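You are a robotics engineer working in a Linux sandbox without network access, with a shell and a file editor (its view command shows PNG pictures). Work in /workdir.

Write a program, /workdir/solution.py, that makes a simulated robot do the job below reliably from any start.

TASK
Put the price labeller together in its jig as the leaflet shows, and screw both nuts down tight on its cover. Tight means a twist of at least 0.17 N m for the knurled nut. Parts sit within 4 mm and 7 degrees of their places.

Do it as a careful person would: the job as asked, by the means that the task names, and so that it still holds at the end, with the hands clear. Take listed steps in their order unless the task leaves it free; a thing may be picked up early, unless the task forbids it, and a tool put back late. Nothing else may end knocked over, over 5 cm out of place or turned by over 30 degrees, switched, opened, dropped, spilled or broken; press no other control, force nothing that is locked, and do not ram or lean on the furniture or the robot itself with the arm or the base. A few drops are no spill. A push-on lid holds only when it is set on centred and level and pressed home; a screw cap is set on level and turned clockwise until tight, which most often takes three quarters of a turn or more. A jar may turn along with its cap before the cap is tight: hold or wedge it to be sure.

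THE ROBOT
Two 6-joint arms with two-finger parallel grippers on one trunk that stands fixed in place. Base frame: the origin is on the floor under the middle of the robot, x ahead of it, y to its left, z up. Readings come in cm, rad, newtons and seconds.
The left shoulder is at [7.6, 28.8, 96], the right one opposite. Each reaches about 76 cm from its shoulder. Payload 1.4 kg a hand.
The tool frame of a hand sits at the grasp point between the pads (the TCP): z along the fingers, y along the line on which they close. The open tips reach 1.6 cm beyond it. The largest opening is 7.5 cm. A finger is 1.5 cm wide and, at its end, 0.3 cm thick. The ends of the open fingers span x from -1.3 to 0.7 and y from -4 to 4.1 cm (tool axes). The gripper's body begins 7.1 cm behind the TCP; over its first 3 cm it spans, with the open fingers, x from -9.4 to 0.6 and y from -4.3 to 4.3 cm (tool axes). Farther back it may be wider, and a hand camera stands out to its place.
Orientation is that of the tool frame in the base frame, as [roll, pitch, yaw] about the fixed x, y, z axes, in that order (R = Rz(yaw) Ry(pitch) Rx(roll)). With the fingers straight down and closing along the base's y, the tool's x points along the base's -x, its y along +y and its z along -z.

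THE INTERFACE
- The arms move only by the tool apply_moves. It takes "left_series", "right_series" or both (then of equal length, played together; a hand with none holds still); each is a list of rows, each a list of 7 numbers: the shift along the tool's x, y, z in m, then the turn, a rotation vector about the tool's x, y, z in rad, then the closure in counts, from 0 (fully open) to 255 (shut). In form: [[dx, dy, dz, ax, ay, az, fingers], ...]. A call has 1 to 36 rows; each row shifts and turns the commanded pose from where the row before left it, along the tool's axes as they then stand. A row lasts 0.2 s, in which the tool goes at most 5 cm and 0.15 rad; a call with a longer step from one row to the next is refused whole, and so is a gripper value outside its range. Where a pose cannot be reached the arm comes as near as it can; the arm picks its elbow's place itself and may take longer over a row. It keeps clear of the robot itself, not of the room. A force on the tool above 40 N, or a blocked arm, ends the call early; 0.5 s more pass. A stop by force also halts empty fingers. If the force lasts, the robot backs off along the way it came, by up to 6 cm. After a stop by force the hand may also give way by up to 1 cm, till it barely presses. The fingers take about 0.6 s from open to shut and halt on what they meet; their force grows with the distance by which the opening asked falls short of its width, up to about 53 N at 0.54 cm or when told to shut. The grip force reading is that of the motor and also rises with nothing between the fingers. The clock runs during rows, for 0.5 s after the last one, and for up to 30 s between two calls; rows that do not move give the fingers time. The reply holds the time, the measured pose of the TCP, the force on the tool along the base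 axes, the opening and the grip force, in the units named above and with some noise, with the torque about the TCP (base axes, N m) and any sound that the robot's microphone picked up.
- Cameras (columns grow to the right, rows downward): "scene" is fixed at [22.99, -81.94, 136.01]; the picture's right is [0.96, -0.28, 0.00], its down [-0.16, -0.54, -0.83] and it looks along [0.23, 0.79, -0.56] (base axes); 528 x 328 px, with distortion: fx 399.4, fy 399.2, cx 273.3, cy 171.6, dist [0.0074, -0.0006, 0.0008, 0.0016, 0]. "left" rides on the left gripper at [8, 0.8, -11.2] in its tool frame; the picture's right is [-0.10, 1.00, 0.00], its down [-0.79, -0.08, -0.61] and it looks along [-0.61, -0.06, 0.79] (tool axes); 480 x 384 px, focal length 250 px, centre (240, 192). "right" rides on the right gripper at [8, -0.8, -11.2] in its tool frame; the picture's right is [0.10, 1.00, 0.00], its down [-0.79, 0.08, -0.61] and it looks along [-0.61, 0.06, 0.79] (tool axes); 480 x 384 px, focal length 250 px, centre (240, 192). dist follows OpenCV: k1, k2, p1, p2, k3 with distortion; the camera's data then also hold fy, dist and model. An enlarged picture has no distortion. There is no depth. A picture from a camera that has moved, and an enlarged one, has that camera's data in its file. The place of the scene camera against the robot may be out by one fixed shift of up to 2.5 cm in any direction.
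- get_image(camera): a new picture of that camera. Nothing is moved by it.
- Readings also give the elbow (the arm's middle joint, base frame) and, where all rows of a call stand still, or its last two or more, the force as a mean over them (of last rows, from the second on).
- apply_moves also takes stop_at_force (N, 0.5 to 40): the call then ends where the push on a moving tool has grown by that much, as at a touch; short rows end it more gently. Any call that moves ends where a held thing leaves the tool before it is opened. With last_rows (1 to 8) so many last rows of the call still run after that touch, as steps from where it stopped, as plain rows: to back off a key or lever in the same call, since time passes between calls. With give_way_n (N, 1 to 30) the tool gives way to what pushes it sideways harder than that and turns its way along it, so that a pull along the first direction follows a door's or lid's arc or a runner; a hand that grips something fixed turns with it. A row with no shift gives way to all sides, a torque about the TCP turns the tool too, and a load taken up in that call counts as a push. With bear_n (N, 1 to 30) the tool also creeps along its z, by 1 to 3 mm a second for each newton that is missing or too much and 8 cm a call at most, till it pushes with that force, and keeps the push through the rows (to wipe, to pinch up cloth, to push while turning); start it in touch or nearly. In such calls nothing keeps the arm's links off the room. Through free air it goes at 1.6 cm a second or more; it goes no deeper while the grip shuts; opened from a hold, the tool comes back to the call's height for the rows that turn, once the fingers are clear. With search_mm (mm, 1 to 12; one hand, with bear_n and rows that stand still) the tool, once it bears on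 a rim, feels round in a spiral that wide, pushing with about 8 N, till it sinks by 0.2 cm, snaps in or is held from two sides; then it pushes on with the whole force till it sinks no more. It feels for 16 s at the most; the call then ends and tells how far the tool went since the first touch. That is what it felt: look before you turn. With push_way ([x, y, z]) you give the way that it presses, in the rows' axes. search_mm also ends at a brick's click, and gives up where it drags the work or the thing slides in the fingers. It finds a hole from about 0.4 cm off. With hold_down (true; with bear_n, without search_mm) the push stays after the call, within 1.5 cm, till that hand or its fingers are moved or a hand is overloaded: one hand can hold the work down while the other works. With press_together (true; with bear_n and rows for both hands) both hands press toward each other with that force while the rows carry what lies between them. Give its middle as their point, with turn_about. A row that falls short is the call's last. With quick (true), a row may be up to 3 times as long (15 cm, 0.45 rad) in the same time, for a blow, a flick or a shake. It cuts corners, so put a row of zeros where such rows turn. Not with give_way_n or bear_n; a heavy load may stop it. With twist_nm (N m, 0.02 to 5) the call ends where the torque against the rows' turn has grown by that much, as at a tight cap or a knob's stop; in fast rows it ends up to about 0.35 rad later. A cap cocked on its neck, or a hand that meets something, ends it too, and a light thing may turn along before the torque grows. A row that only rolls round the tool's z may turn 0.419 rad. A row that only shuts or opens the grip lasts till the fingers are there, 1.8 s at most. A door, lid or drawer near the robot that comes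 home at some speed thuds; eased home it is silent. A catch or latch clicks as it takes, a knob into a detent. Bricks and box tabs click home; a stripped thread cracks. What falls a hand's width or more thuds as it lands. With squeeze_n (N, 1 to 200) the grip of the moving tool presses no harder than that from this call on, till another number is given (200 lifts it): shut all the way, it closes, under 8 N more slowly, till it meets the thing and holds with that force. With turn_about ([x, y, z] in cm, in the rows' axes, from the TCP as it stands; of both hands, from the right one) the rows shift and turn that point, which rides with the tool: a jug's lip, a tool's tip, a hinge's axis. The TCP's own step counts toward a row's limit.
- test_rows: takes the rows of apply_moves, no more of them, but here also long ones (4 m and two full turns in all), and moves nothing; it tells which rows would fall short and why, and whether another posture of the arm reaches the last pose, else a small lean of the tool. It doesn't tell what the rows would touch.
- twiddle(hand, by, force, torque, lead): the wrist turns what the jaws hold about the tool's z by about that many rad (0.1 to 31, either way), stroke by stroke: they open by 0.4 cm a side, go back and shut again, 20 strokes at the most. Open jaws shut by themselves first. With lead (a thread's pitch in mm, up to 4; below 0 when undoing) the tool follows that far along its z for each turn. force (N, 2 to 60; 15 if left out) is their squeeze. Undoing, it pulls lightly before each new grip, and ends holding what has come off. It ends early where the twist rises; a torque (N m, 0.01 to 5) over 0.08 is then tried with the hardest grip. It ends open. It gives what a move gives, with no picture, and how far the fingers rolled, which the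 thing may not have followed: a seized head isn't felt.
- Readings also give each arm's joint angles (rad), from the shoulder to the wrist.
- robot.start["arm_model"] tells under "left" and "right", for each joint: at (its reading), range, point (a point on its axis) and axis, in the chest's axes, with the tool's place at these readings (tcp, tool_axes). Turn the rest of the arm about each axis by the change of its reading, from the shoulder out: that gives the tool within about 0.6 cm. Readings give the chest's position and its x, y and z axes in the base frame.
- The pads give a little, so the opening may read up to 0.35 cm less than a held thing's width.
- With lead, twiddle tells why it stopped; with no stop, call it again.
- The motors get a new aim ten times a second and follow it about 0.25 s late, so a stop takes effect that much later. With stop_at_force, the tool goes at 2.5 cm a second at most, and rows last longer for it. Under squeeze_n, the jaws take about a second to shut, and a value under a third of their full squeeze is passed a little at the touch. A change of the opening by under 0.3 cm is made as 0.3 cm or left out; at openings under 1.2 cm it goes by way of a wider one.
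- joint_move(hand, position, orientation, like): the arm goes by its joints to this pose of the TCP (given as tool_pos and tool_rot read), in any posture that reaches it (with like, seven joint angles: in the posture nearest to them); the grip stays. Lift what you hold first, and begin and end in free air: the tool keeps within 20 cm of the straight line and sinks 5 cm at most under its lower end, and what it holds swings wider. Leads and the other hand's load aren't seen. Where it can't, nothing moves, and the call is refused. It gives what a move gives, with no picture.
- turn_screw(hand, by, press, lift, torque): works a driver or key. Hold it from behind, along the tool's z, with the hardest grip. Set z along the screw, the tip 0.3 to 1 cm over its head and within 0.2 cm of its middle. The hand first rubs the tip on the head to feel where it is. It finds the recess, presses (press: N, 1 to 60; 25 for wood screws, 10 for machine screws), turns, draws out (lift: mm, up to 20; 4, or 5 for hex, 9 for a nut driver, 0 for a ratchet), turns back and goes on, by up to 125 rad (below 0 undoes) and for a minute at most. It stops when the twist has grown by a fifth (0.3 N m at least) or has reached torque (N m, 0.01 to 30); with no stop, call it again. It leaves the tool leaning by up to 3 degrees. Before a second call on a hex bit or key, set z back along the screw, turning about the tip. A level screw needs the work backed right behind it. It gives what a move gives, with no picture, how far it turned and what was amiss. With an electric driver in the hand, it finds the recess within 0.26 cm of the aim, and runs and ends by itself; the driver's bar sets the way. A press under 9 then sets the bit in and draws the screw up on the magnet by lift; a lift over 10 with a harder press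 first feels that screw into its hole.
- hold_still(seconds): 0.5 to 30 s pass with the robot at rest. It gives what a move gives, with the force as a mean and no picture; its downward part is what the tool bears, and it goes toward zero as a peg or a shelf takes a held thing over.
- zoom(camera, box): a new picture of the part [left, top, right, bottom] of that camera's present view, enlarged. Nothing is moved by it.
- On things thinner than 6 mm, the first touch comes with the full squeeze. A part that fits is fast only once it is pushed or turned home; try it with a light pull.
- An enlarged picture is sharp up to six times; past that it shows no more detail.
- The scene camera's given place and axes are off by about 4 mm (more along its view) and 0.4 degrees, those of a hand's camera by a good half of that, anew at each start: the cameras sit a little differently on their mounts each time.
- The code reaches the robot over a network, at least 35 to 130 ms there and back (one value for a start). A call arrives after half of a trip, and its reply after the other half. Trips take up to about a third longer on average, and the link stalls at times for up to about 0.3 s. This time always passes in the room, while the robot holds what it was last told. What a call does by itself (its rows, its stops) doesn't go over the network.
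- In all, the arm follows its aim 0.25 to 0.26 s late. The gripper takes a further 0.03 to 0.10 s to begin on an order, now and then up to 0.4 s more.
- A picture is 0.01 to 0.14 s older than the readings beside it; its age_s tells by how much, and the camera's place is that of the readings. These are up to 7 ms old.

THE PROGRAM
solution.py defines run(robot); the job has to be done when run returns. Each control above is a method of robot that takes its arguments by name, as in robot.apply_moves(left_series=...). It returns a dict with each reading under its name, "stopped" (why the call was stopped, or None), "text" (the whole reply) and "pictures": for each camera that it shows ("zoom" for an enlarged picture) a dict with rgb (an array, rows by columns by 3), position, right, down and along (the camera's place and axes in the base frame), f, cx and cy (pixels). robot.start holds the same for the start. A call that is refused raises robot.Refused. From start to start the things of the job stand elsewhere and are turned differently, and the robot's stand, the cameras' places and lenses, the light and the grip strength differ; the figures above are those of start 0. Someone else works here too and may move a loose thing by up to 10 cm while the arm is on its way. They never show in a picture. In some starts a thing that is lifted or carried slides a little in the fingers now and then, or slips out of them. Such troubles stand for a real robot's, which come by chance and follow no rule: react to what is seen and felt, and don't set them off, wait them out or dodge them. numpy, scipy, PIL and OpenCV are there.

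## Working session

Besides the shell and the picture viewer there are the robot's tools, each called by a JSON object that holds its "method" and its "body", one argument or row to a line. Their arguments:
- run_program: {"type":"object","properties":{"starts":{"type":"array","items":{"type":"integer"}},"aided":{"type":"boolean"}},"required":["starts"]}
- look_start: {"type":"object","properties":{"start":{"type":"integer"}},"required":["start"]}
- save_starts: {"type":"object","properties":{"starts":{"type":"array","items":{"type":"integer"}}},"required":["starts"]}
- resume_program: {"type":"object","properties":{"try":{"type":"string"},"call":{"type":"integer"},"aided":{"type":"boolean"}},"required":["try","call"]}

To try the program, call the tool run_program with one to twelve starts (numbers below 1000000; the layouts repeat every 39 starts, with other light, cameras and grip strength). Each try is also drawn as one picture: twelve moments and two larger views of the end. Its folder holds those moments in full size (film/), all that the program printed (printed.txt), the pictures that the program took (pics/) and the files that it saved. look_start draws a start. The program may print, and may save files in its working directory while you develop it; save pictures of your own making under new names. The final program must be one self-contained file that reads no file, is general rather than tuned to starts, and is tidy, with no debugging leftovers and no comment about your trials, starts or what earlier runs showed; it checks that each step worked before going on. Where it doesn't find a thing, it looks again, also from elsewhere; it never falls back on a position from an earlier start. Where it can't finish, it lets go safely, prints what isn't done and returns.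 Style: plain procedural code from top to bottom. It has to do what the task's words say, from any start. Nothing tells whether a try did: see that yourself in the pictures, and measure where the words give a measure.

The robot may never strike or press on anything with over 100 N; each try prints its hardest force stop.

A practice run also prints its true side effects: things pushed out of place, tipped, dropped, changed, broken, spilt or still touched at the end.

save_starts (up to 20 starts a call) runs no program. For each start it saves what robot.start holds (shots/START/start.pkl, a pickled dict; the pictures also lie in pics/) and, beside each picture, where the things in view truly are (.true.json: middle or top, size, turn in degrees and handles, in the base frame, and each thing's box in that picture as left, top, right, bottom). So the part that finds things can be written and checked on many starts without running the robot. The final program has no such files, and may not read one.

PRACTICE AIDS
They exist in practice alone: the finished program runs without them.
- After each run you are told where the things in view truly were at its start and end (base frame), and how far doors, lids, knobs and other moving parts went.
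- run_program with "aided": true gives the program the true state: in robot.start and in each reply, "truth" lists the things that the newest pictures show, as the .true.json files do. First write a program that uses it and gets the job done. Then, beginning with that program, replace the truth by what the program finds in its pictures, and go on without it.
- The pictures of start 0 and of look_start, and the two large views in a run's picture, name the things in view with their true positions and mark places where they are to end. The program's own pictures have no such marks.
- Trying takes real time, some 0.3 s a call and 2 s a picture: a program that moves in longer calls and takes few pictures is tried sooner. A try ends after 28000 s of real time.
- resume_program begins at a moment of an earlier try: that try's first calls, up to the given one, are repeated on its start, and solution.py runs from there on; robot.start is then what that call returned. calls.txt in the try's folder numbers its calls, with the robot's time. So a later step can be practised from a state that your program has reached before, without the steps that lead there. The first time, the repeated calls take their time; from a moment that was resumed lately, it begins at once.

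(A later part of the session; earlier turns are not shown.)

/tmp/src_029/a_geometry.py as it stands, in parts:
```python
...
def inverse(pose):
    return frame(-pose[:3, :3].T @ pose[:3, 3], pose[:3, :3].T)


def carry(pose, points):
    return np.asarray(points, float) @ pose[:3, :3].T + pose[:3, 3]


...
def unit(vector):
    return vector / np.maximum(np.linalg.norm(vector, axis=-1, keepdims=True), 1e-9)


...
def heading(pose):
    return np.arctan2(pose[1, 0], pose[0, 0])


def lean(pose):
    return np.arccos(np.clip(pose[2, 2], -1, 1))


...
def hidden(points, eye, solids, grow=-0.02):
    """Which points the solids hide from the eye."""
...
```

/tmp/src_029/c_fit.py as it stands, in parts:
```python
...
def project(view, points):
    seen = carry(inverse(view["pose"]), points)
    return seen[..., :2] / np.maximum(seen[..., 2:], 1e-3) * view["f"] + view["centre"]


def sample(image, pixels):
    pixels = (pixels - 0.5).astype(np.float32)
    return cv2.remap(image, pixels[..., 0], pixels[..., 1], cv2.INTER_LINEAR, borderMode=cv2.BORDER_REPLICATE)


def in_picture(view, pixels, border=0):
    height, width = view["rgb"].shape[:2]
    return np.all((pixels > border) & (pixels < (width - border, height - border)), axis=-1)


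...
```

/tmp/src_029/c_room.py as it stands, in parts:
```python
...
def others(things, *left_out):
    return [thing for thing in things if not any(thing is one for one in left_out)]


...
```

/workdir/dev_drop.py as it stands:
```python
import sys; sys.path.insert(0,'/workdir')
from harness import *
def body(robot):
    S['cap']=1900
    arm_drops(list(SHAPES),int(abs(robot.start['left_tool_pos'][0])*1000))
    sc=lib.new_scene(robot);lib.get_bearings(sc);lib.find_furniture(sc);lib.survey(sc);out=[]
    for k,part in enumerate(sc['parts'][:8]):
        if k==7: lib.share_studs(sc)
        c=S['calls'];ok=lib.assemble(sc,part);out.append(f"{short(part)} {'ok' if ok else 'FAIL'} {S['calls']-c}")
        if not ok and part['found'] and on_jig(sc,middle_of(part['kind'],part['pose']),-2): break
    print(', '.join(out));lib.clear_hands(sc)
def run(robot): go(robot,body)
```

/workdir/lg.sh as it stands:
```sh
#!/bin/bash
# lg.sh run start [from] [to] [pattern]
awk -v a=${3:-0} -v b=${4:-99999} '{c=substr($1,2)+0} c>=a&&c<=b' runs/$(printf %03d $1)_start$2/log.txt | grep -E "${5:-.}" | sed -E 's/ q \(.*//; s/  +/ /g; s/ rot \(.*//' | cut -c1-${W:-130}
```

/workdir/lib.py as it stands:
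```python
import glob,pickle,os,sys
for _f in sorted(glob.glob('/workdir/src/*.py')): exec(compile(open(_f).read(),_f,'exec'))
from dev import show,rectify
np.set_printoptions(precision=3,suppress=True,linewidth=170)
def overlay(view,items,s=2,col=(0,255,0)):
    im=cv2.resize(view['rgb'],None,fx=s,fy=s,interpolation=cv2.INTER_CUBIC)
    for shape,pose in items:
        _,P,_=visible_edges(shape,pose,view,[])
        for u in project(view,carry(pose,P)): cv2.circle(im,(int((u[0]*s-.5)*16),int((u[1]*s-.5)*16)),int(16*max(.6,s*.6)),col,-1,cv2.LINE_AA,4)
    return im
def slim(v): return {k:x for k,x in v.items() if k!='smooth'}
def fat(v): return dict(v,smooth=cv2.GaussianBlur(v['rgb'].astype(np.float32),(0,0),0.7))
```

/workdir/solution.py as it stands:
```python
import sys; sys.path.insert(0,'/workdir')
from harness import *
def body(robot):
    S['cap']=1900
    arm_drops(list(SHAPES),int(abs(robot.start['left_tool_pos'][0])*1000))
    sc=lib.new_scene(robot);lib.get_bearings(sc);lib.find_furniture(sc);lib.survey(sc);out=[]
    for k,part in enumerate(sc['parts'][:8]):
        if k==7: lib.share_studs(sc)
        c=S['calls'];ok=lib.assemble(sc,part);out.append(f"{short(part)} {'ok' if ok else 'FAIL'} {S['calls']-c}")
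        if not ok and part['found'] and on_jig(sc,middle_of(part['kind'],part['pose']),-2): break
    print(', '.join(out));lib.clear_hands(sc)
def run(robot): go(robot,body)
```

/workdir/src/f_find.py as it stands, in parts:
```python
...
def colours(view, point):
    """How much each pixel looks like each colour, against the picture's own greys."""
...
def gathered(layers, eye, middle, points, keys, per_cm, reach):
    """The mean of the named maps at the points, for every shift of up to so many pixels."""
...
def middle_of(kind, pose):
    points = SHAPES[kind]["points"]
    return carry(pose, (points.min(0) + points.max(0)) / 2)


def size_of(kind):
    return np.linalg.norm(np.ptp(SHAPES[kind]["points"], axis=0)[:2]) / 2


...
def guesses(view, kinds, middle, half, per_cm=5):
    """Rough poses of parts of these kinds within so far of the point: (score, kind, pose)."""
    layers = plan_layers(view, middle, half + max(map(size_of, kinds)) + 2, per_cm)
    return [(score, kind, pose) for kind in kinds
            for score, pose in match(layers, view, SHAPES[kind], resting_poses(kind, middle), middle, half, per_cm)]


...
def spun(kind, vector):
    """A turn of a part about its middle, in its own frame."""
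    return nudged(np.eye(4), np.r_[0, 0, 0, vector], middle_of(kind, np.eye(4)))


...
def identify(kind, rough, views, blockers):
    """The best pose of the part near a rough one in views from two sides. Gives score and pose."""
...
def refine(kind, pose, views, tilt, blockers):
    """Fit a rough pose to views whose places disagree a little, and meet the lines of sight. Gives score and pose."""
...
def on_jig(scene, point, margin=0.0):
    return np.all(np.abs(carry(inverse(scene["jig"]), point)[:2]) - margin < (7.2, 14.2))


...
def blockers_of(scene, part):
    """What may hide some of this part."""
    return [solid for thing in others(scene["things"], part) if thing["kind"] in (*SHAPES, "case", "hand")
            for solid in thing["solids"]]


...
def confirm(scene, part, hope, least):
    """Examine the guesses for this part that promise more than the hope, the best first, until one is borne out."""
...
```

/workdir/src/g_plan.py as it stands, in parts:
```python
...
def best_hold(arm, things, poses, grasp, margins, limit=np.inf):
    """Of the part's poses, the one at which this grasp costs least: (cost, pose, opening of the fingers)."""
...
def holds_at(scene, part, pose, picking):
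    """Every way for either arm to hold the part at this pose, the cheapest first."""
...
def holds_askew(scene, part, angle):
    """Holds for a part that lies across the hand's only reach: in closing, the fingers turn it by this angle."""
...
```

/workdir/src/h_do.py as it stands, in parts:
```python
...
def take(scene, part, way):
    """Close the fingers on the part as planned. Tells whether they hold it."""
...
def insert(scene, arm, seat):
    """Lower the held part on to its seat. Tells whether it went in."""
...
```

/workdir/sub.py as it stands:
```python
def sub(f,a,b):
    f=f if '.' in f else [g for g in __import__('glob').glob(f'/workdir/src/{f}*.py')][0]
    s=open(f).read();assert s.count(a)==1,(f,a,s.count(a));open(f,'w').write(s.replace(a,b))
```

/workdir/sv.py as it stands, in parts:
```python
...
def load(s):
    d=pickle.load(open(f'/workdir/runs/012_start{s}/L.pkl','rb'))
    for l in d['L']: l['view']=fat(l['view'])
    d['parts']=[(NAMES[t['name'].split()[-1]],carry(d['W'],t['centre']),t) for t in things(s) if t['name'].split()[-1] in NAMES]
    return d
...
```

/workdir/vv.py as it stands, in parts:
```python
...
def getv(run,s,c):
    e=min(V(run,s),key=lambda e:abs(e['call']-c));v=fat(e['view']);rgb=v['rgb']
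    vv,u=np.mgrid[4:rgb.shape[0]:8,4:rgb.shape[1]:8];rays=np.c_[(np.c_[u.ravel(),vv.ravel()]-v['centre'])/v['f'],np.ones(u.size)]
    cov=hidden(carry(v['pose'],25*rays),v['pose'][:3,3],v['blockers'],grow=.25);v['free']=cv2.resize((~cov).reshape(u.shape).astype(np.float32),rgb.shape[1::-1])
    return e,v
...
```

View /tmp/a.png

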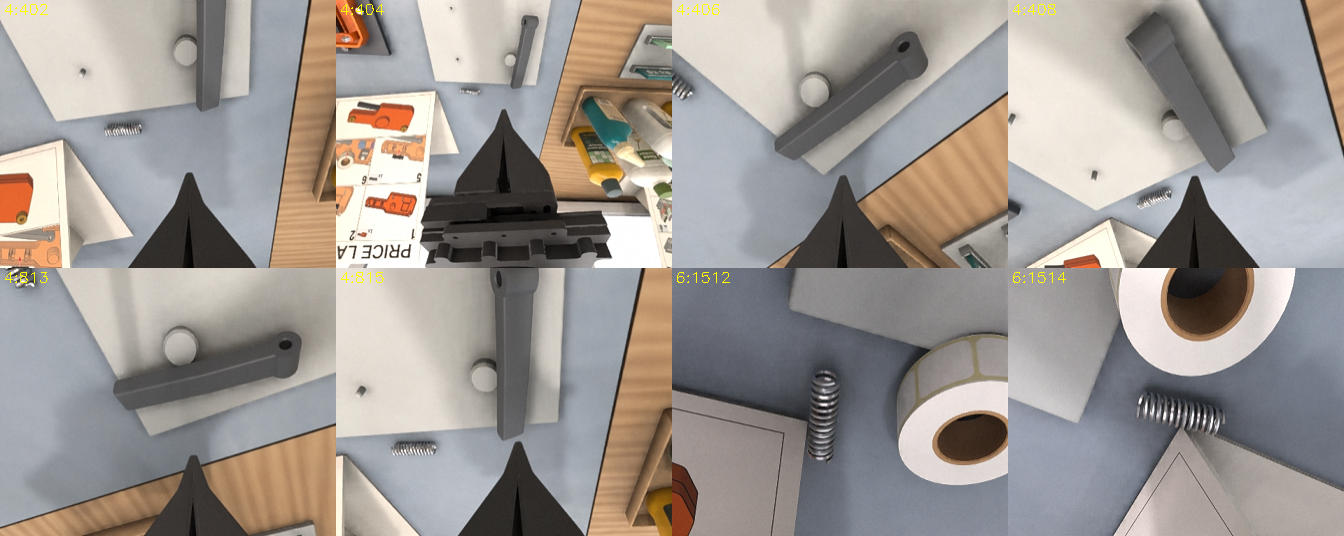

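```bash
cd /workdir && export OMP_NUM_THREADS=1 OPENBLAS_NUM_THREADS=1; cat > /tmp/p4.py <<'EOF'
import sys; sys.path.insert(0,'/workdir')
from sub import sub
sub('f_find','''def match(layers''','''def paints(shape, pose, eye):
    """The shape's colours with their points; the first is that of its body, the others are marks that it may hide."""
    own_eye, found = carry(inverse(pose), eye), {}
    for name, points in shape["paint"].items():
        if found and "rod" not in shape:
            points = points[~hidden(points, own_eye, shape["solids"])]
        found[name] = carry(pose, points)
    return found


def match(layers''')
sub('f_find','''        for name, points in shape["paint"].items():
            score *= gathered(layers, eye, middle, carry(pose, points), [name] * len(points), per_cm, reach) ** 0.7
''','''        for name, points in paints(shape, pose, eye).items():
            score *= gathered(layers, eye, middle, points, [name] * len(points), per_cm, reach) ** 0.7 if len(points) else 0.8
''')
sub('f_find','''    score = 1.0
    for name, points in SHAPES[kind]["paint"].items():
        points, shares = carry(pose, points), []
        for view in views:
            pixels = project(view, points)
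            shown = in_picture(view, pixels) & ~hidden(points, view["pose"][:3, 3], view["blockers"] + list(blockers), 0.1)
            shares += list(sample(colours(view, middle_of(kind, pose))[name], pixels[None])[0][shown])
        score *= min(1.0, 2 * np.mean(shares)) if shares else 1.0
    return score
''','''    shares = {name: [] for name in SHAPES[kind]["paint"]}
    for view in views:
        eye = view["pose"][:3, 3]
        for name, points in paints(SHAPES[kind], pose, eye).items():
            points = points[in_picture(view, project(view, points)) & ~hidden(points, eye, view["blockers"] + blockers, 0.1)]
            if len(points):
                shares[name] += list(sample(colours(view, middle_of(kind, pose))[name], project(view, points)[None])[0])
    return np.prod([min(1.0, 2 * np.mean(seen)) if seen else 0.95 for seen in shares.values()])
''')
sub('f_find','''    ways = {"print head": [((0, 0, 0), 24)] + [(way, 12) for way in ((1.57, 0, 0), (-1.57, 0, 0), (0, 1.57, 0),
                                                                     (0, -1.57, 0), (0, 2.93, 0))],
            "lever": [((0, angle, 0), 72) for angle in (0, np.pi, 1.57, -1.57)],
            "cover": [((0, 0, 0), 120)], "spring": [((0, 0, 0), 24), ((0.3, 0, 0), 24)],
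''','''    ways = {"print head": [((angle, 0, 0), 24) for angle in (0, 1.57, -1.57, 2.29, -2.29)]
            + [((0, angle, 0), 18) for angle in (1.57, -1.57, -2.85)],
            "lever": [((0, angle, 0), 72) for angle in (0, np.pi, 1.57, -1.57)],
            "cover": [((0, 0, 0), 120), ((0, 0.45, 0), 60), ((0, -0.45, 0), 60)],
            "spring": [((0, 0, 0), 24), ((0.3, 0, 0), 24)],
''')
sub('f_find','''    if kind == "lever":
        along = unit(np.array([0.1, 1, 0]))
        alike = [best[1] @ spun(kind, np.pi * ends * UP) @ spun(kind, roll * along) for ends in (0, 1) for roll in (0, np.pi)]
        best = max([best] + [refine(kind, pose, views, tilt, blockers) for pose in alike], key=lambda entry: entry[0])
''','''    for rolls, enough in (((0, 1), 1.0), ((0.22, 0.78, 1.22, 1.78), 0.8)) if kind == "lever" else ():
        if 0.35 < best[0] < enough:
            alike = [best[1] @ spun(kind, np.pi * ends * UP) @ spun(kind, np.pi * roll * unit(np.array([0.1, 1, 0])))
                     for ends in (0, 1) for roll in rolls]
            best = max([best] + [refine(kind, pose, views, tilt, blockers) for pose in alike], key=lambda entry: entry[0])
''')
sub('f_find','''        return sunk or 0.5 < lean(pose) < 2.6 and middle[2] < TABLE + RIM
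''','''        on_rim = middle[2] > TABLE + RIM and on_jig(scene, middle, -2.5)
        return sunk or 0.5 < lean(pose) < 2.6 and not on_rim
''')
sub('g_plan','''    for take in takes:
        cost, at, _ = best_hold(take["arm"], things, downs''','''    for take in [take for take in takes if abs((down @ take["grasp"]["pose"])[2, 1]) < 0.45]:
        cost, at, _ = best_hold(take["arm"], things, downs''')
sub('g_plan','''        picks = picks or holds_askew(scene, part, angle)
''','''        picks = picks or holds_askew(scene, part, angle)
    if not picks:
        closer = others(scene["things"], scene["leaflet"]) + [dict(scene["leaflet"], berth=0.0)]
        picks = holds_at(dict(scene, things=closer), part, part["pose"], True)
''')
EOF
python3 /tmp/p4.py; cat > t41.py <<'EOF'
from vv import *
import time
def test(run,s,kind,scan_call,pair,snap,zs=(0.4,)):
    sc=pickle.load(open(f'runs/{run:03d}_start{s}/scene_{snap}.pkl','rb'));J=inverse(sc['jig'])
    part=[p for p in sc['parts'] if p['kind']==kind][0]
    e,v=getv(run,s,scan_call);ray=v['pose'][:3,:3]@np.r_[(np.array([240,192])-v['centre'])/v['f'],1]
    for z in zs:
        mid=v['pose'][:3,3]+ray*(TABLE+z-v['pose'][2,3])/ray[2];t=time.time()
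        g=sorted(guesses(v,[kind],mid,12,4 if size_of(kind)>5 else 5),key=lambda x:-x[0])[:3]
        print(s,kind,f'{time.time()-t:.1f}s',[(round(float(x[0]),2),middle_of(kind,J@x[2]).round(1).tolist(),round(np.degrees(lean(x[2])))) for x in g])
    if pair:
        t=time.time();sc_,p=identify(kind,g[0][2],[getv(run,s,c)[1] for c in pair],blockers_of(sc,part))
        print('   ',f'{time.time()-t:.1f}s',round(sc_,2),middle_of(kind,J@p).round(1),round(np.degrees(lean(p))))
test(33,3,'print head',189,(191,193),0)
test(33,6,'print head',189,None,0)
test(33,4,'lever',404,(406,408),3)
test(33,3,'cover',1164,(1172,1175),6,(0.4,))
EOF
python3 t41.py
```

```text
3 print head 0.6s [(0.91, [1.5, 17.5, 1.6], 131), (0.88, [1.5, 17.5, 1.6], 131), (0.85, [1.5, 17.5, 1.4], 163)]
    2.3s 0.64 [ 1.7 17.4  1.3] 131
6 print head 0.5s [(0.84, [4.0, 29.6, 1.4], 163), (0.75, [0.2, 13.2, 2.2], 90), (0.75, [3.8, 29.6, 1.4], 163)]
4 lever 0.8s [(0.76, [18.3, 46.1, 1.6], 90), (0.71, [18.0, 46.1, 1.6], 90), (0.71, [17.3, 46.1, 1.6], 90)]
    4.8s 0.77 [18.3 46.1  1.1] 95
3 cover 0.8s [(0.57, [4.4, 1.3, 1.6], 0), (0.55, [4.4, 1.3, 1.6], 0), (0.55, [4.7, 1.1, 1.6], 0)]
    3.0s 0.29 [2.9 3.2 2.1] 4
```

```bash
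cd /workdir && export OMP_NUM_THREADS=1 OPENBLAS_NUM_THREADS=1; python3 - <<'EOF'
import sys; sys.path.insert(0,'/workdir')
from sub import sub
sub('f_find','''(1 - 0.04 * lean(pose)), pose''','''(1 - 0.04 * lean(pose) * (kind != "print head")), pose''')
EOF
cat > t41.py <<'EOF'
from vv import *
import time
def test(run,s,kind,scans,pair,snap,near,zs=(0.4,)):
    sc=pickle.load(open(f'runs/{run:03d}_start{s}/scene_{snap}.pkl','rb'));J=inverse(sc['jig'])
    part=[p for p in sc['parts'] if p['kind']==kind][0];G=[]
    for c in scans:
      e,v=getv(run,s,c)
      for z in zs:
        mid=carry(sc['jig'],(*near,z));t=time.time()
        g=sorted(guesses(v,[kind],mid,5,4 if size_of(kind)>5 else 5),key=lambda x:-x[0])[:3];G+=g
        print(s,c,z,kind,f'{time.time()-t:.1f}s',[(round(float(x[0]),2),middle_of(kind,J@x[2]).round(1).tolist(),round(np.degrees(heading(J@x[2]))),round(np.degrees(lean(x[2])))) for x in g])
    if pair:
        t=time.time();sc_,p=identify(kind,max(G,key=lambda x:x[0])[2],[getv(run,s,c)[1] for c in pair],blockers_of(sc,part))
        print('   ',f'{time.time()-t:.1f}s',round(sc_,2),middle_of(kind,J@p).round(1),round(np.degrees(heading(J@p))),round(np.degrees(lean(p))))
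test(33,3,'print head',[189],(191,193),0,(2,17))
test(33,4,'lever',[404],(406,408),3,(6,37))
test(33,3,'cover',[1164,1184,1186],(1172,1175),6,(3,-6),(.4,1.94,3.9))
EOF
python3 t41.py; python3 vv.py -n 33:3:1164,1172,1175,1184,1186,1188,1191,1194
```

```text
3 189 0.4 print head 0.5s [(0.87, [1.6, 17.4, 1.6], 150, 131), (0.86, [1.6, 17.4, 1.6], -30, 131), (0.81, [1.4, 17.6, 1.4], -40, 163)]
    2.3s 0.71 [ 1.7 17.4  1.3] 149 131
4 404 0.4 lever 0.7s [(1.21, [5.8, 37.3, 1.6], 84, 90), (1.16, [5.8, 37.3, 1.6], -96, 90), (1.14, [5.8, 37.3, 1.6], -96, 90)]
    6.7s 0.66 [ 5.8 37.4  2.3] 93 60
3 1164 0.4 cover 0.6s [(0.84, [3.0, -9.2, 3.7], -18, 26), (0.79, [0.2, -1.0, 3.7], 6, 26), (0.73, [0.0, -9.3, 3.7], 0, 26)]
3 1164 1.94 cover 0.6s [(0.84, [-0.5, -1.5, 5.2], 6, 26), (0.8, [-0.8, -1.8, 5.2], 0, 26), (0.76, [2.0, -9.8, 5.2], -18, 26)]
3 1164 3.9 cover 0.6s [(0.78, [-1.3, -1.3, 5.1], 0, 0), (0.77, [-2.0, -3.0, 7.2], 6, 26), (0.76, [-0.0, -1.3, 5.1], 6, 0)]
3 1184 0.4 cover 0.7s [(0.85, [3.3, -9.5, 3.7], -18, 26), (0.83, [0.2, -1.0, 3.7], 6, 26), (0.74, [0.7, -1.8, 3.7], -6, 26)]
3 1184 1.94 cover 0.6s [(0.81, [-0.5, -1.5, 5.2], 6, 26), (0.78, [-0.3, -1.0, 3.1], 0, 0), (0.77, [-0.8, -1.8, 5.2], 0, 26)]
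3 1184 3.9 cover 0.6s [(0.75, [-1.3, -1.3, 5.1], 0, 0), (0.75, [-1.0, -2.0, 5.1], 3, 0), (0.74, [-0.0, -1.0, 5.1], 6, 0)]
3 1186 0.4 cover 0.6s [(0.86, [4.0, -9.5, 3.7], -18, 26), (0.78, [3.3, -9.2, 3.7], -12, 26), (0.77, [1.2, -1.0, 3.7], 0, 26)]
3 1186 1.94 cover 0.6s [(0.85, [1.8, -9.3, 5.2], -12, 26), (0.81, [2.5, -9.5, 5.2], -18, 26), (0.78, [-0.0, -1.0, 5.2], 0, 26)]
3 1186 3.9 cover 0.6s [(0.72, [-1.5, -1.0, 7.2], 0, 26), (0.72, [-1.5, -1.0, 5.1], 0, 0), (0.72, [-1.0, -1.0, 5.1], 3, 0)]
    3.4s 0.79 [ 2.9 -8.8  5.1] -30 30
```

View /tmp/a.png

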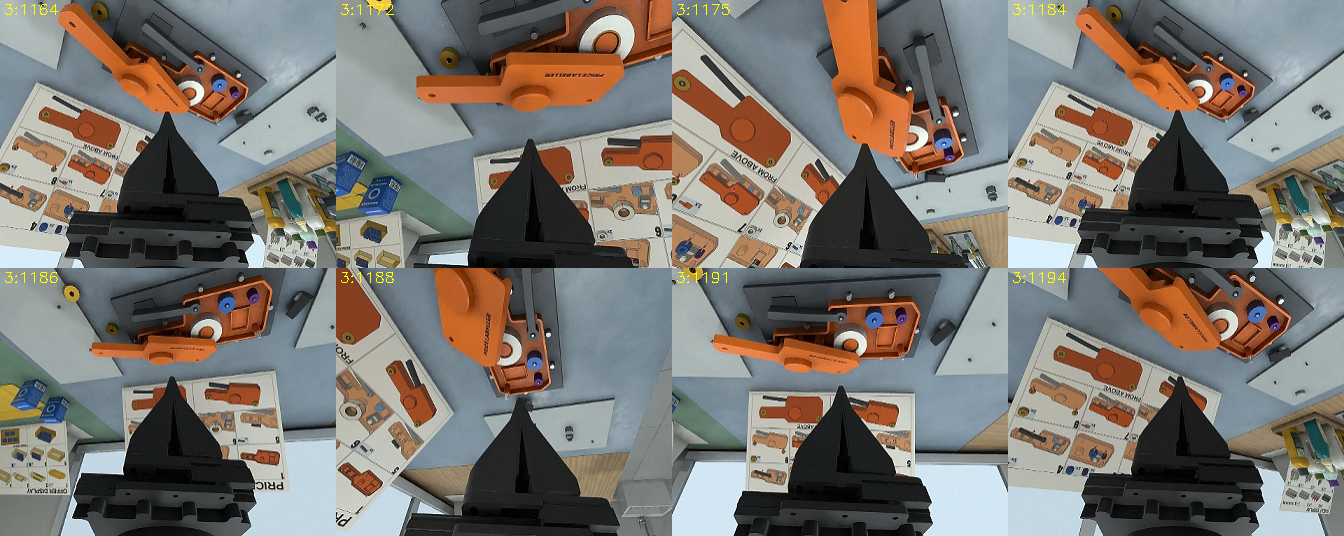

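```bash
cd /workdir && python3 - <<'EOF'
import sys; sys.path.insert(0,'/workdir')
from sub import sub
sub('f_find','''            if confirm(scene, part, 0.55 if middle is near else 0.75, least):''','''            if confirm(scene, part, *((0.55, FAIR) if middle is near else (0.75, least))):''')
EOF
sed -i 's/\*1000))$/*1000),.12,.55)/; s/1900/1500/' dev_drop.py; grep -n "arm_drops" dev_drop.py; cp dev_drop.py solution.py; ls -l --time-style=full-iso runs/033_start*/log.txt | awk '{print $7,$9}'; rm -rf /tmp/src_034; cp -r src /tmp/src_034; df -h /workdir | tail -1
```

```text
5:    arm_drops(list(SHAPES),int(abs(robot.start['left_tool_pos'][0])*1000),.12,.55)
06:57:52.851738170 runs/033_start1/log.txt
06:54:11.958495672 runs/033_start2/log.txt
07:26:26.154566366 runs/033_start3/log.txt
07:13:02.449627334 runs/033_start4/log.txt
07:35:54.830587150 runs/033_start6/log.txt
07:28:25.600922670 runs/033_start8/log.txt
/dev/vda        252G   14G   68G  18% /
```

{"method": "run_program", "body": {
  "starts": [5,7,9,12,15,18],
  "aided": true
}}

```text
start 5: the program ran to its end; ended at 3496 s after 1501 calls; force stops 0; side effects: none; picture: runs/034_start5/film.png
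truly, at the start (base frame, cm): label roll middle [44.3, 21.8, 75.9], turned 147.0 degrees; feed wheel middle [35.7, 21.0, 75.0], turned -112.0 degrees; ink roller middle [37.0, 4.1, 75.0], turned 152.0 degrees; print head middle [51.8, 16.2, 75.9], turned 173.0 degrees; return spring middle [63.2, 10.4, 75.2], turned 86.0 degrees; squeeze lever middle [43.8, 32.6, 74.7], turned -6.0 degrees; labeller cover middle [53.4, -42.3, 76.1], turned 0.0 degrees; knurled nut middle [39.6, -21.9, 74.6], turned 177.0 degrees; knurled nut middle [67.6, -26.0, 74.6], turned -100.0 degrees; labeller jig middle [56.0, -9.0, 75.2], turned -90.0 degrees; labeller case middle [56.2, -8.9, 77.3], turned -90.0 degrees; cover board middle [53.5, -39.0, 74.8], turned -90.0 degrees; bleach ticket middle [58.6, 52.2, 77.1], turned -90.0 degrees; bathroom cleaner ticket middle [58.6, 61.8, 77.1], turned -90.0 degrees; labeller parts board middle [53.5, 21.0, 75.2], turned -90.0 degrees; toilet cleaner ticket middle [63.4, 52.2, 77.1], turned -90.0 degrees
truly, at the end (base frame, cm): label roll middle [57.6, -7.2, 76.8], turned -170.0 degrees; ink roller middle [53.4, 0.3, 76.7], turned 137.0 degrees; print head middle [57.4, -1.2, 76.8], turned -90.0 degrees; return spring middle [57.6, -14.5, 77.3], turned -90.0 degrees; squeeze lever middle [41.3, -12.7, 74.9], turned -169.0 degrees; labeller cover middle [56.2, -8.9, 78.4], turned -90.0 degrees; knurled nut middle [60.0, 1.6, 79.7], turned -146.0 degrees; knurled nut middle [67.6, -26.0, 74.6], turned -100.0 degrees; labeller case middle [56.2, -8.9, 77.3], turned -90.0 degrees; labeller jig middle [56.0, -9.0, 75.2], turned -90.0 degrees; labeller parts board middle [53.5, 21.0, 75.2], turned -90.0 degrees; labeller leaflet middle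 [84.3, -10.7, 87.3], turned -83.0 degrees; cover board middle [53.5, -39.0, 74.8], turned -90.0 degrees
truly, parts that move: yellow display tray left inner wall turns from 90 (shut) to 0 (open) degrees: 0 at the start, 0 to 0 on the way, 0 at the end; yellow display tray left wall top turns from 90 (shut) to 0 (open) degrees: 0 at the start, 0 to 0 on the way, 0 at the end; yellow display tray left back ear turns from 90 (shut) to 0 (open) degrees: 0 at the start, 0 to 0 on the way, 0 at the end; yellow display tray left outer wall turns from 90 (shut) to 0 (open) degrees: 0 at the start, 0 to 0 on the way, 0 at the end; yellow display tray left front ear turns from 90 (shut) to 0 (open) degrees: 0 at the start, 0 to 0 on the way, 0 at the end; yellow display tray back wall turns from 90 (shut) to 0 (open) degrees: 0 at the start, 0 to 0 on the way, 0 at the end; yellow display tray front wall turns from 90 (shut) to 0 (open) degrees: 0 at the start, 0 to 0 on the way, 0 at the end
Traceback (most recent call last):
  File "/workdir/harness.py", line 103, in go
    try: body(Proxy(robot))
         ~~~~^^^^^^^^^^^^^^
  File "solution.py", line 9, in body
    c=S['calls'];ok=lib.assemble(sc,part);out.append(f"{short(part)} {'ok' if ok else 'FAIL'} {S['calls']-c}")
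                    ~~~~~~~~~~~~^^^^^^^^^
  File "/workdir/harness.py", line 40, in g
    x=f(*a,**k);after(x,b,*a,**k);return x
  File "/workdir/src/h_do.py", line 311, in assemble
    locate(scene, part, part["pose"])
    ~~~~~~^^^^^^^^^^^^^^^^^^^^^^^^^^^
  File "/workdir/harness.py", line 40, in g
    x=f(*a,**k);after(x,b,*a,**k);return x
  File "/workdir/src/h_do.py", line 262, in locate
    found = examine(scene, part, pose, FAIR)
  File "/workdir/src/f_find.py", line 478, in examine
    view["pose"] = scene["jig"] @ inverse(sight_jig(scene, arm)) @ view["pose"]
                                          ~~~~~~~~~^^^^^^^^^^^^
  File "/workdir/harness.py", line 40, in g
    x=f(*a,**k);after(x,b,*a,**k);return x
  File "/workdir/src/f_find.py", line 458, in sight_jig
    view = look(arm, case_corners(jig))
  File "/workdir/harness.py", line 40, in g
    x=f(*a,**k);after(x,b,*a,**k);return x
  File "/workdir/src/d_arm.py", line 302, in look
    picture = arm["robot"].zoom(camera=arm["name"], box=box)["pictures"]["zoom"]
              ~~~~~~~~~~~~~~~~~^^^^^^^^^^^^^^^^^^^^^^^^^^^^^
  File "/workdir/harness.py", line 29, in call
    if S['calls']>S.get('cap',1100): raise RuntimeError('call cap')
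                                     ^^^^^^^^^^^^^^^^^^^^^^^^^^^^^^
RuntimeError: call cap

VERDICT head 0 roller 1 wheel 1 lever 113!! spring 1 roll 1 cover 0 nut 21!! nut 132!! 1501

start 7: the program ran to its end; ended at 1341 s after 745 calls; force stops 0; side effects: none; picture: runs/034_start7/film.png
truly, at the start (base frame, cm): label roll middle [60.8, 43.3, 75.5], turned -17.0 degrees; feed wheel middle [48.5, 36.9, 75.8], turned -167.0 degrees; ink roller middle [41.3, 12.3, 75.0], turned 136.0 degrees; print head middle [55.5, 29.5, 75.9], turned 86.0 degrees; return spring middle [36.1, 16.9, 74.6], turned 58.0 degrees; squeeze lever middle [37.2, 30.3, 75.7], turned 32.0 degrees; labeller cover middle [51.5, -30.9, 76.1], turned 2.0 degrees; knurled nut middle [38.2, -1.1, 74.6], turned 71.0 degrees; knurled nut middle [64.6, -18.8, 75.4], turned -79.0 degrees; labeller parts board middle [53.5, 31.0, 75.2], turned -90.0 degrees; cover board middle [51.4, -27.6, 74.8], turned -88.0 degrees; labeller jig middle [56.0, 1.0, 75.2], turned -90.0 degrees; labeller case middle [56.2, 1.1, 77.3], turned -90.0 degrees
truly, at the end (base frame, cm): ink roller middle [53.4, 10.4, 76.7], turned 120.0 degrees; print head middle [57.5, 8.7, 76.8], turned -90.0 degrees; squeeze lever middle [52.4, -3.7, 76.7], turned -90.0 degrees; labeller cover middle [56.3, 1.1, 78.4], turned -90.0 degrees; knurled nut middle [59.7, 11.6, 79.6], turned 102.0 degrees; knurled nut middle [64.6, -18.8, 75.4], turned -79.0 degrees; labeller parts board middle [53.5, 31.0, 75.2], turned -90.0 degrees; cover board middle [51.4, -27.6, 74.8], turned -88.0 degrees
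truly, parts that move: yellow display tray left inner wall turns from 90 (shut) to 0 (open) degrees: 0 at the start, 0 to 0 on the way, 0 at the end; yellow display tray left wall top turns from 90 (shut) to 0 (open) degrees: 0 at the start, 0 to 0 on the way, 0 at the end; yellow display tray left front ear turns from 90 (shut) to 0 (open) degrees: 0 at the start, 0 to 0 on the way, 0 at the end; yellow display tray left outer wall turns from 90 (shut) to 0 (open) degrees: 0 at the start, 0 to 0 on the way, 0 at the end
head ok 77, roller ok 58, wheel ok 59, lever ok 61, spring ok 60, roll ok 62, cover ok 138, nut ok 65
VERDICT head 1 roller 1 wheel 1 lever 1 spring 1 roll 1 cover 1 nut 18!! nut 108!! 745

start 9: the program ran to its end; ended at 583 s after 280 calls; force stops 0; side effects: gun head is still touched; picture: runs/034_start9/film.png
truly, at the start (base frame, cm): label roll middle [56.7, 16.7, 75.9], turned -81.0 degrees; feed wheel middle [44.1, 2.5, 75.0], turned -150.0 degrees; ink roller middle [34.5, 8.9, 75.0], turned -148.0 degrees; print head middle [55.3, 25.6, 75.9], turned 105.0 degrees; return spring middle [42.5, 16.5, 75.4], turned -174.0 degrees; squeeze lever middle [42.1, 34.2, 75.8], turned 10.0 degrees; labeller cover middle [50.6, -35.2, 76.1], turned -6.0 degrees; knurled nut middle [37.7, -8.4, 74.6], turned 140.0 degrees; knurled nut middle [52.6, -22.5, 75.4], turned -115.0 degrees; labeller parts board middle [53.5, 26.0, 75.2], turned -90.0 degrees; labeller case middle [56.2, -3.9, 77.3], turned -90.0 degrees; labeller jig middle [56.0, -4.0, 75.2], turned -90.0 degrees; cover board middle [51.0, -31.9, 74.8], turned -96.0 degrees
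truly, at the end (base frame, cm): label roll middle [56.8, 16.7, 75.9], turned -82.0 degrees; feed wheel middle [44.1, 2.5, 75.0], turned -150.0 degrees; ink roller middle [34.5, 8.9, 75.0], turned -148.0 degrees; print head middle [41.6, -16.1, 82.7], turned 22.0 degrees; return spring middle [42.5, 16.5, 75.4], turned -174.0 degrees; squeeze lever middle [42.1, 34.2, 75.8], turned 10.0 degrees; labeller cover middle [50.6, -35.2, 76.1], turned -6.0 degrees; knurled nut middle [37.7, -8.4, 74.6], turned 140.0 degrees; knurled nut middle [52.6, -22.5, 75.4], turned -115.0 degrees; labeller jig middle [56.0, -4.0, 75.2], turned -90.0 degrees; cover board middle [51.0, -31.9, 74.8], turned -96.0 degrees; labeller case middle [56.2, -3.9, 77.3], turned -90.0 degrees; labeller parts board middle [53.5, 26.0, 75.2], turned -90.0 degrees; labeller leaflet middle [81.1, 0.7, 87.3], turned -93.0 degrees; bleach ticket middle [58.6, 57.2, 77.1], turned -90.0 degrees; cistern block box middle [66.0, -53.5, 78.1], turned -86.0 degrees
truly, parts that move: yellow display tray left inner wall turns from 90 (shut) to 0 (open) degrees: 0 at the start, 0 to 0 on the way, 0 at the end; yellow display tray left outer wall turns from 90 (shut) to 0 (open) degrees: 0 at the start, 0 to 0 on the way, 0 at the end; yellow display tray left back ear turns from 90 (shut) to 0 (open) degrees: 0 at the start, 0 to 0 on the way, 0 at the end; yellow display tray left wall top turns from 90 (shut) to 0 (open) degrees: 0 at the start, 0 to 0 on the way, 0 at the end; yellow display tray left front ear turns from 90 (shut) to 0 (open) degrees: 0 at the start, 0 to 0 on the way, 0 at the end
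Traceback (most recent call last):
  File "/workdir/harness.py", line 103, in go
    try: body(Proxy(robot))
         ~~~~^^^^^^^^^^^^^^
  File "solution.py", line 9, in body
    c=S['calls'];ok=lib.assemble(sc,part);out.append(f"{short(part)} {'ok' if ok else 'FAIL'} {S['calls']-c}")
                    ~~~~~~~~~~~~^^^^^^^^^
  File "/workdir/harness.py", line 40, in g
    x=f(*a,**k);after(x,b,*a,**k);return x
  File "/workdir/src/h_do.py", line 310, in assemble
    bring(scene, part, way)
    ~~~~~^^^^^^^^^^^^^^^^^^
  File "/workdir/src/h_do.py", line 291, in bring
    let_go(scene, arm, 0.6)
    ~~~~~~^^^^^^^^^^^^^^^^^
  File "/workdir/src/h_do.py", line 41, in let_go
    relax(arm)
    ~~~~~^^^^^
  File "/workdir/harness.py", line 40, in g
    x=f(*a,**k);after(x,b,*a,**k);return x
  File "/workdir/src/d_arm.py", line 232, in relax
    return play(arm, [arm["angles"] + arm["trail"]])
  File "/workdir/harness.py", line 119, in play
    if share is None: return f(arm,path,rest,**o)
                             ~^^^^^^^^^^^^^^^^^^^
  File "/workdir/src/d_arm.py", line 149, in play
    reply = arm["robot"].apply_moves(**{arm["name"] + "_series": rows[first:first + 36]}, **options)
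  File "/workdir/harness.py", line 30, in call
    x=getattr(s.rb,n)(**k);S['calls']+=1;S['last']=x;S['t']=x.get('time_s',S['t'])
Refused: row 1 steps farther than a row can; nothing moved

VERDICT head 261!! roller 193!! wheel 95!! lever 441!! spring 301!! roll 190!! cover 319!! nut 132!! nut 108!! 279

start 12: the program ran to its end; ended at 1663 s after 932 calls; force stops 0; side effects: none; picture: runs/034_start12/film.png
truly, at the start (base frame, cm): label roll middle [39.6, 12.3, 75.1], turned -166.0 degrees; feed wheel middle [56.1, 43.8, 75.0], turned 175.0 degrees; ink roller middle [69.8, 32.0, 75.0], turned 3.0 degrees; print head middle [48.7, 33.0, 75.9], turned -178.0 degrees; return spring middle [36.0, 38.8, 75.4], turned 24.0 degrees; squeeze lever middle [41.5, 32.1, 75.8], turned -96.0 degrees; labeller cover middle [54.4, -33.0, 76.1], turned 24.0 degrees; knurled nut middle [54.1, -16.2, 74.6], turned -102.0 degrees; knurled nut middle [39.8, -3.2, 74.6], turned -171.0 degrees; labeller parts board middle [49.3, 28.0, 75.2], turned -95.0 degrees; labeller jig middle [56.0, 1.0, 75.2], turned -90.0 degrees; labeller case middle [56.2, 1.1, 77.3], turned -90.0 degrees; cover board middle [49.6, -31.3, 74.8], turned -82.0 degrees
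truly, at the end (base frame, cm): label roll middle [57.7, 2.7, 76.8], turned -148.0 degrees; ink roller middle [53.4, 10.4, 76.7], turned -12.0 degrees; print head middle [57.4, 8.8, 76.8], turned -90.0 degrees; squeeze lever middle [52.4, -3.7, 76.7], turned -90.0 degrees; labeller cover middle [56.2, 1.2, 78.4], turned -90.0 degrees; knurled nut middle [54.1, -16.2, 74.6], turned -102.0 degrees; knurled nut middle [59.6, 11.7, 79.6], turned 170.0 degrees; cover board middle [49.6, -31.3, 74.8], turned -82.0 degrees; labeller parts board middle [49.3, 28.0, 75.2], turned -95.0 degrees; bleach ticket middle [58.6, 62.2, 77.1], turned -90.0 degrees
truly, parts that move: yellow display tray left inner wall turns from 90 (shut) to 0 (open) degrees: 0 at the start, 0 to 0 on the way, 0 at the end; yellow display tray left wall top turns from 90 (shut) to 0 (open) degrees: 0 at the start, 0 to 0 on the way, 0 at the end; yellow display tray left front ear turns from 90 (shut) to 0 (open) degrees: 0 at the start, 0 to 0 on the way, 0 at the end; yellow display tray left outer wall turns from 90 (shut) to 0 (open) degrees: 0 at the start, 0 to 0 on the way, 0 at the end
head ok 57, roller ok 59, wheel ok 64, lever ok 188, spring ok 124, roll ok 77, cover ok 81, nut ok 121
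VERDICT head 0 roller 1 wheel 1!! lever 1 spring 1 roll 1 cover 1 nut 132!! nut 18!! 932

start 15: the program ran to its end; ended at 1917 s after 1025 calls; force stops 0; side effects: none; picture: runs/034_start15/film.png
truly, at the start (base frame, cm): label roll middle [74.2, 32.8, 75.1], turned 157.0 degrees; feed wheel middle [31.0, 7.1, 75.0], turned 3.0 degrees; ink roller middle [34.9, 15.2, 75.0], turned -61.0 degrees; print head middle [48.2, 35.5, 75.9], turned 92.0 degrees; return spring middle [33.9, 17.1, 74.6], turned -177.0 degrees; squeeze lever middle [43.6, 25.9, 75.8], turned -73.0 degrees; labeller cover middle [47.8, -33.1, 76.1], turned 2.0 degrees; knurled nut middle [35.2, -13.7, 74.6], turned 110.0 degrees; knurled nut middle [34.2, -25.2, 75.4], turned 167.0 degrees; labeller jig middle [51.0, 1.0, 75.2], turned -90.0 degrees; labeller case middle [51.2, 1.1, 77.3], turned -90.0 degrees; cover board middle [47.7, -29.8, 74.8], turned -88.0 degrees; labeller parts board middle [46.1, 34.0, 75.2], turned -91.0 degrees
truly, at the end (base frame, cm): label roll middle [52.5, 2.7, 76.8], turned 125.0 degrees; squeeze lever middle [47.4, -3.8, 76.7], turned -90.0 degrees; labeller cover middle [51.2, 1.1, 78.4], turned -90.0 degrees; knurled nut middle [54.6, 11.6, 79.6], turned 172.0 degrees; knurled nut middle [34.2, -25.2, 75.4], turned 167.0 degrees; labeller parts board middle [46.1, 34.0, 75.2], turned -91.0 degrees; cover board middle [47.7, -29.8, 74.8], turned -88.0 degrees; cistern block box middle [61.0, -48.5, 78.1], turned -86.0 degrees; yellow display tray left front ear middle [56.1, -63.9, 74.1], turned to 0.0 degrees (shut 90.0, open 0.0)
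truly, parts that move: yellow display tray left front ear turns from 90 (shut) to 0 (open) degrees: 0 at the start, 0 to 0 on the way, 0 at the end; yellow display tray left inner wall turns from 90 (shut) to 0 (open) degrees: 0 at the start, 0 to 0 on the way, 0 at the end; yellow display tray left back ear turns from 90 (shut) to 0 (open) degrees: 0 at the start, 0 to 0 on the way, 0 at the end; yellow display tray left wall top turns from 90 (shut) to 0 (open) degrees: 0 at the start, 0 to 0 on the way, 0 at the end; yellow display tray left outer wall turns from 90 (shut) to 0 (open) degrees: 0 at the start, 0 to 0 on the way, 0 at the end
head ok 61, roller FAIL 415, wheel ok 59, lever ok 76, spring ok 66, roll ok 62, cover ok 60, nut ok 61
VERDICT head 0 roller 800!! wheel 1 lever 1 spring 1 roll 1 cover 1 nut 18!! nut 108!! 1025

start 18: the program ran to its end; ended at 1355 s after 752 calls; force stops 0; side effects: none; picture: runs/034_start18/film.png
truly, at the start (base frame, cm): label roll middle [54.4, 45.4, 75.1], turned 107.0 degrees; feed wheel middle [45.3, 23.8, 75.8], turned -14.0 degrees; ink roller middle [30.0, 28.3, 75.0], turned -101.0 degrees; print head middle [50.0, 35.5, 75.9], turned -90.0 degrees; return spring middle [38.5, 24.3, 75.4], turned 51.0 degrees; squeeze lever middle [74.8, 28.0, 75.0], turned 33.0 degrees; labeller cover middle [43.2, -28.6, 76.1], turned 172.0 degrees; knurled nut middle [36.2, -17.6, 75.4], turned 24.0 degrees; knurled nut middle [36.3, 2.9, 74.6], turned -52.0 degrees; labeller parts board middle [48.5, 31.0, 75.2], turned -90.0 degrees; labeller jig middle [51.0, 1.0, 75.2], turned -90.0 degrees; labeller case middle [51.2, 1.1, 77.3], turned -90.0 degrees; cover board middle [47.9, -25.6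, 74.8], turned -94.0 degrees
truly, at the end (base frame, cm): feed wheel middle [48.4, 6.4, 76.7], turned 6.0 degrees; squeeze lever middle [47.5, -3.7, 76.7], turned -89.0 degrees; labeller cover middle [51.2, 1.2, 78.4], turned -90.0 degrees; knurled nut middle [52.6, -9.1, 79.6], turned 20.0 degrees; knurled nut middle [36.3, 2.9, 74.6], turned -52.0 degrees; labeller parts board middle [48.5, 31.0, 75.2], turned -90.0 degrees; cover board middle [47.9, -25.6, 74.8], turned -94.0 degrees; bleach ticket middle [53.6, 62.2, 77.1], turned -90.0 degrees; cistern block box middle [61.0, -48.5, 78.1], turned -86.0 degrees; toilet cleaner ticket middle [58.4, 62.2, 77.1], turned -90.0 degrees
truly, parts that move: yellow display tray left inner wall turns from 90 (shut) to 0 (open) degrees: 0 at the start, 0 to 0 on the way, 0 at the end; yellow display tray left back ear turns from 90 (shut) to 0 (open) degrees: 0 at the start, 0 to 0 on the way, 0 at the end; yellow display tray left wall top turns from 90 (shut) to 0 (open) degrees: 0 at the start, 0 to 0 on the way, 0 at the end; yellow display tray left outer wall turns from 90 (shut) to 0 (open) degrees: 0 at the start, 0 to 0 on the way, 0 at the end; yellow display tray left front ear turns from 90 (shut) to 0 (open) degrees: 0 at the start, 0 to 0 on the way, 0 at the end
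head ok 61, roller ok 78, wheel ok 62, lever ok 61, spring ok 143, roll ok 62, cover ok 62, nut ok 62
VERDICT head 0 roller 1!! wheel 1 lever 0 spring 1 roll 1 cover 1 nut 18!! nut 132!! 752
```

```bash
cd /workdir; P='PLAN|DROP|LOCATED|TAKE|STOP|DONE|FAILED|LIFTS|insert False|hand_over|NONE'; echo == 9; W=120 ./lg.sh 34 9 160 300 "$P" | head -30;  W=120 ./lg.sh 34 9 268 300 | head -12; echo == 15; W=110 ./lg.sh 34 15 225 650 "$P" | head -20
```

```text
== 9
[165] PLAN head left cost 2.0 pitch 7 open 4.7 via (-8.0,24.0,2.0) y-20 T0
[179] DROP head (-7.4,26.3,8.4) y-84 T5
[193] LOCATED head True [('(-2.3,24.3,2.0)', 90)]
[193] PLAN head left cost 6.7 pitch 7 open 4.7 via (-20.0,8.0,1.3) y-134 T90
[219] LOCATED head True [('(-19.9,8.5,1.2)', 90)]
[219] PLAN head right cost 3.5 pitch 49 open 4.7 via (-20.0,4.0,2.2) y45 T0
[224] sight head 0.49 NONE
[226] sight head 0.47 NONE
[233] sight head 0.42 NONE
[244] LOCATED head True [('(-19.9,8.5,1.2)', 90)]
[244] PLAN head right cost 3.3 pitch -21 open 4.7 via (-20.0,8.0,2.5) y-34 T16
[265] LOCATED head True [('(-19.6,8.0,1.2)', 133)]
[265] PLAN head right cost 4.6 pitch 26 open 4.7 via (-14.0,-12.0,2.3) y-72 T90
[269] approach (-1.3,-0.2,-0.8)
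[270] sight head 0.62 (-0.5,0.0,-0.2) deg(2.4,-0.2,1.1)
[271] approach (-0.3,0.9,0.7)
[272] approach (-0.4,0.8,0.4)
[274] move z9.3 (-1.0,1.1,-2.0) F (-0.7,-0.7,-2.6) w3.55
[274] pick head True w 3.55/3.54
[275] sight head 0.89 (-7.9,1.3,1.1) deg(-0.2,-17.1,0.6)
[277] approach (23.5,11.4,68.4)
[279] move z3.8 (-4.6,-1.3,58.4) F (2.4,0.4,0.8) w3.55
[279] Traceback (most recent call last):
[279] VERDICT head 261!! roller 193!! wheel 95!! lever 441!! spring 301!! roll 190!! cover 319!! nut 132!! nut 108!!
== 15
[236] DROP roller (-10.8,11.7,9.1) y-56 T0
[423] LOCATED roller False [('(-31.4,-10.5,-68.7)', 90)]
[639] FAILED roller (-84.5,25.6,63.9) t=1214
[639] PLAN wheel left cost 0.1 pitch 7 open 3.8 seat
```

```bash
cd /workdir && P='PLAN|DROP|LOCATED|TAKE|STOP|DONE|FAILED|LIFTS|insert False|hand_over|NONE'; echo == 5; W=120 ./lg.sh 34 5 160 1500 "$P" | head -75
```

```text
== 5
[165] PLAN head left cost 2.0 pitch 35 open 3.5 seat
[177] DROP head (-2.4,22.3,8.1) y-68 T16
[191] LOCATED head True [('(0.8,23.8,2.1)', 126)]
[191] PLAN head left cost 6.9 pitch 17 open 4.7 via (-14.0,12.0,1.4) y-131 T124
[211] LOCATED head True [('(-13.3,11.8,1.2)', 133)]
[211] PLAN head left cost 4.5 pitch 7 open 4.7 via (-6.0,36.0,2.1) y87 T90
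[231] LOCATED head True [('(-5.3,35.4,2.0)', 90)]
[231] PLAN head left cost 3.7 pitch -7 open 4.7 via (-6.0,36.0,3.3) y-92 T23
[251] LOCATED head True [('(-6.4,35.6,1.9)', 0)]
[251] PLAN head left cost 2.0 pitch 35 open 3.5 seat
[284] LOCATED head True [('(2.1,7.2,2.8)', 0)]
[284] DONE head (-0.5,0.4,0.3) t=540
[284] PLAN roller left cost 0.5 pitch 21 open 2.7 seat
[296] DROP roller (-13.6,10.8,9.2) y-38 T0
[310] LOCATED roller True [('(-16.8,11.9,1.0)', 0)]
[310] PLAN roller right cost 0.5 pitch 28 open 2.7 seat
[344] LOCATED roller True [('(-1.8,9.0,2.7)', 0)]
[344] DONE roller (0.4,0.4,-0.3) t=649
[344] PLAN wheel left cost 0.7 pitch 28 open 3.8 seat
[356] DROP wheel (-7.1,18.4,10.9) y-15 T1
[370] LOCATED wheel True [('(-8.9,21.6,1.8)', 0)]
[370] PLAN wheel left cost 0.7 pitch 28 open 3.8 seat
[401] LOCATED wheel True [('(-1.8,5.0,2.7)', 0)]
[401] DONE wheel (0.5,0.3,-0.0) t=739
[401] PLAN lever left cost 3.0 pitch 27 open 3.1 via (-23.3,8.8,13.0) y-16 T37
[413] DROP lever (-11.2,30.7,10.9) y43 T75
[413] hand_over False
[427] LOCATED lever True [('(-6.8,40.5,1.3)', 98)]
[427] PLAN lever left cost 2.2 pitch 18 open 3.1 via (-23.3,8.8,13.0) y44 T54
[453] hand_over True
[461] LOCATED lever True [('(-13.6,-6.5,1.0)', 180)]
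[461] PLAN lever right cost 5.4 pitch 49 open 2.3 via (-20.0,-6.0,7.0) y47 T90
[635] LOCATED lever True [('(-28.1,-35.6,22.2)', 137)]
[635] PLAN lever none
[655] LOCATED lever True [('(-28.1,-35.6,22.2)', 137)]
[655] PLAN lever none
[1034] LOCATED lever False [('(-14.9,-34.1,7.2)', 150)]
[1125] PLAN lever none
[1147] LOCATED lever True [('(-28.1,-35.8,22.1)', 137)]
[1147] PLAN lever none
[1161] LOCATED lever True [('(-28.1,-35.8,22.1)', 137)]
[1161] PLAN lever none
[1191] LOCATED lever True [('(-28.1,-35.7,22.2)', 137)]
[1191] FAILED lever (255.8,530.9,-2.7) t=2872
[1191] PLAN spring left cost 3.8 pitch 7 open 2.4 via (-14.0,10.0,0.7) y59 T0
[1204] DROP spring (3.4,17.0,7.9) y4 T29
[1224] LOCATED spring True [('(7.8,17.1,0.6)', 55)]
[1224] PLAN spring left cost 6.4 pitch 45 open 1.9 via (-16.0,0.0,0.7) y-141 T0
[1246] LOCATED spring True [('(-15.5,0.2,0.6)', 57)]
[1246] PLAN spring right cost 2.0 pitch 14 open 2.4 seat
[1278] LOCATED spring True [('(2.2,-5.9,3.3)', 66)]
[1278] DONE spring (2.5,-0.4,-5.1) t=3092
[1278] PLAN roll left cost 1.0 pitch 42 open 6.8 seat
[1292] DROP roll (-4.0,23.7,9.9) y-17 T1
[1306] LOCATED roll True [('(-5.8,26.3,2.9)', 23)]
[1306] PLAN roll left cost 0.9 pitch 19 open 6.8 seat
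[1338] LOCATED roll True [('(2.4,1.2,2.8)', 0)]
[1338] DONE roll (0.7,0.0,-0.1) t=3210
[1338] PLAN cover right cost 1.8 pitch 28 open 6.2 seat
[1342] sight cover 0.09 NONE
[1344] sight cover 0.43 NONE
[1346] sight cover 0.25 NONE
[1346] TAKE FAILED cover w 6.15/5.00
[1351] LOCATED cover True [('(-0.5,-36.4,2.1)', 0)]
[1351] PLAN cover right cost 2.3 pitch 35 open 6.2 seat
[1365] DROP cover (-2.1,-18.8,10.0) y47 T26
[1385] LOCATED cover True [('(-1.8,-22.0,2.1)', 0)]
[1385] PLAN cover right cost 1.5 pitch 28 open 6.2 seat
[1416] LOCATED cover True [('(0.9,-0.5,4.4)', 0)]
[1416] DONE cover (0.5,-0.4,0.8) t=3344
[1416] PLAN nut left cost 1.3 pitch 35 open 3.6 seat
[1431] DROP nut (-12.0,-9.6,8.2) y-51 T0
[1445] LOCATED nut True [('(-14.8,-11.7,0.6)', 0), ('(12.1,-17.6,0.6)', 0)]
[1445] PLAN nut left cost 1.4 pitch 42 open 3.6 seat
```

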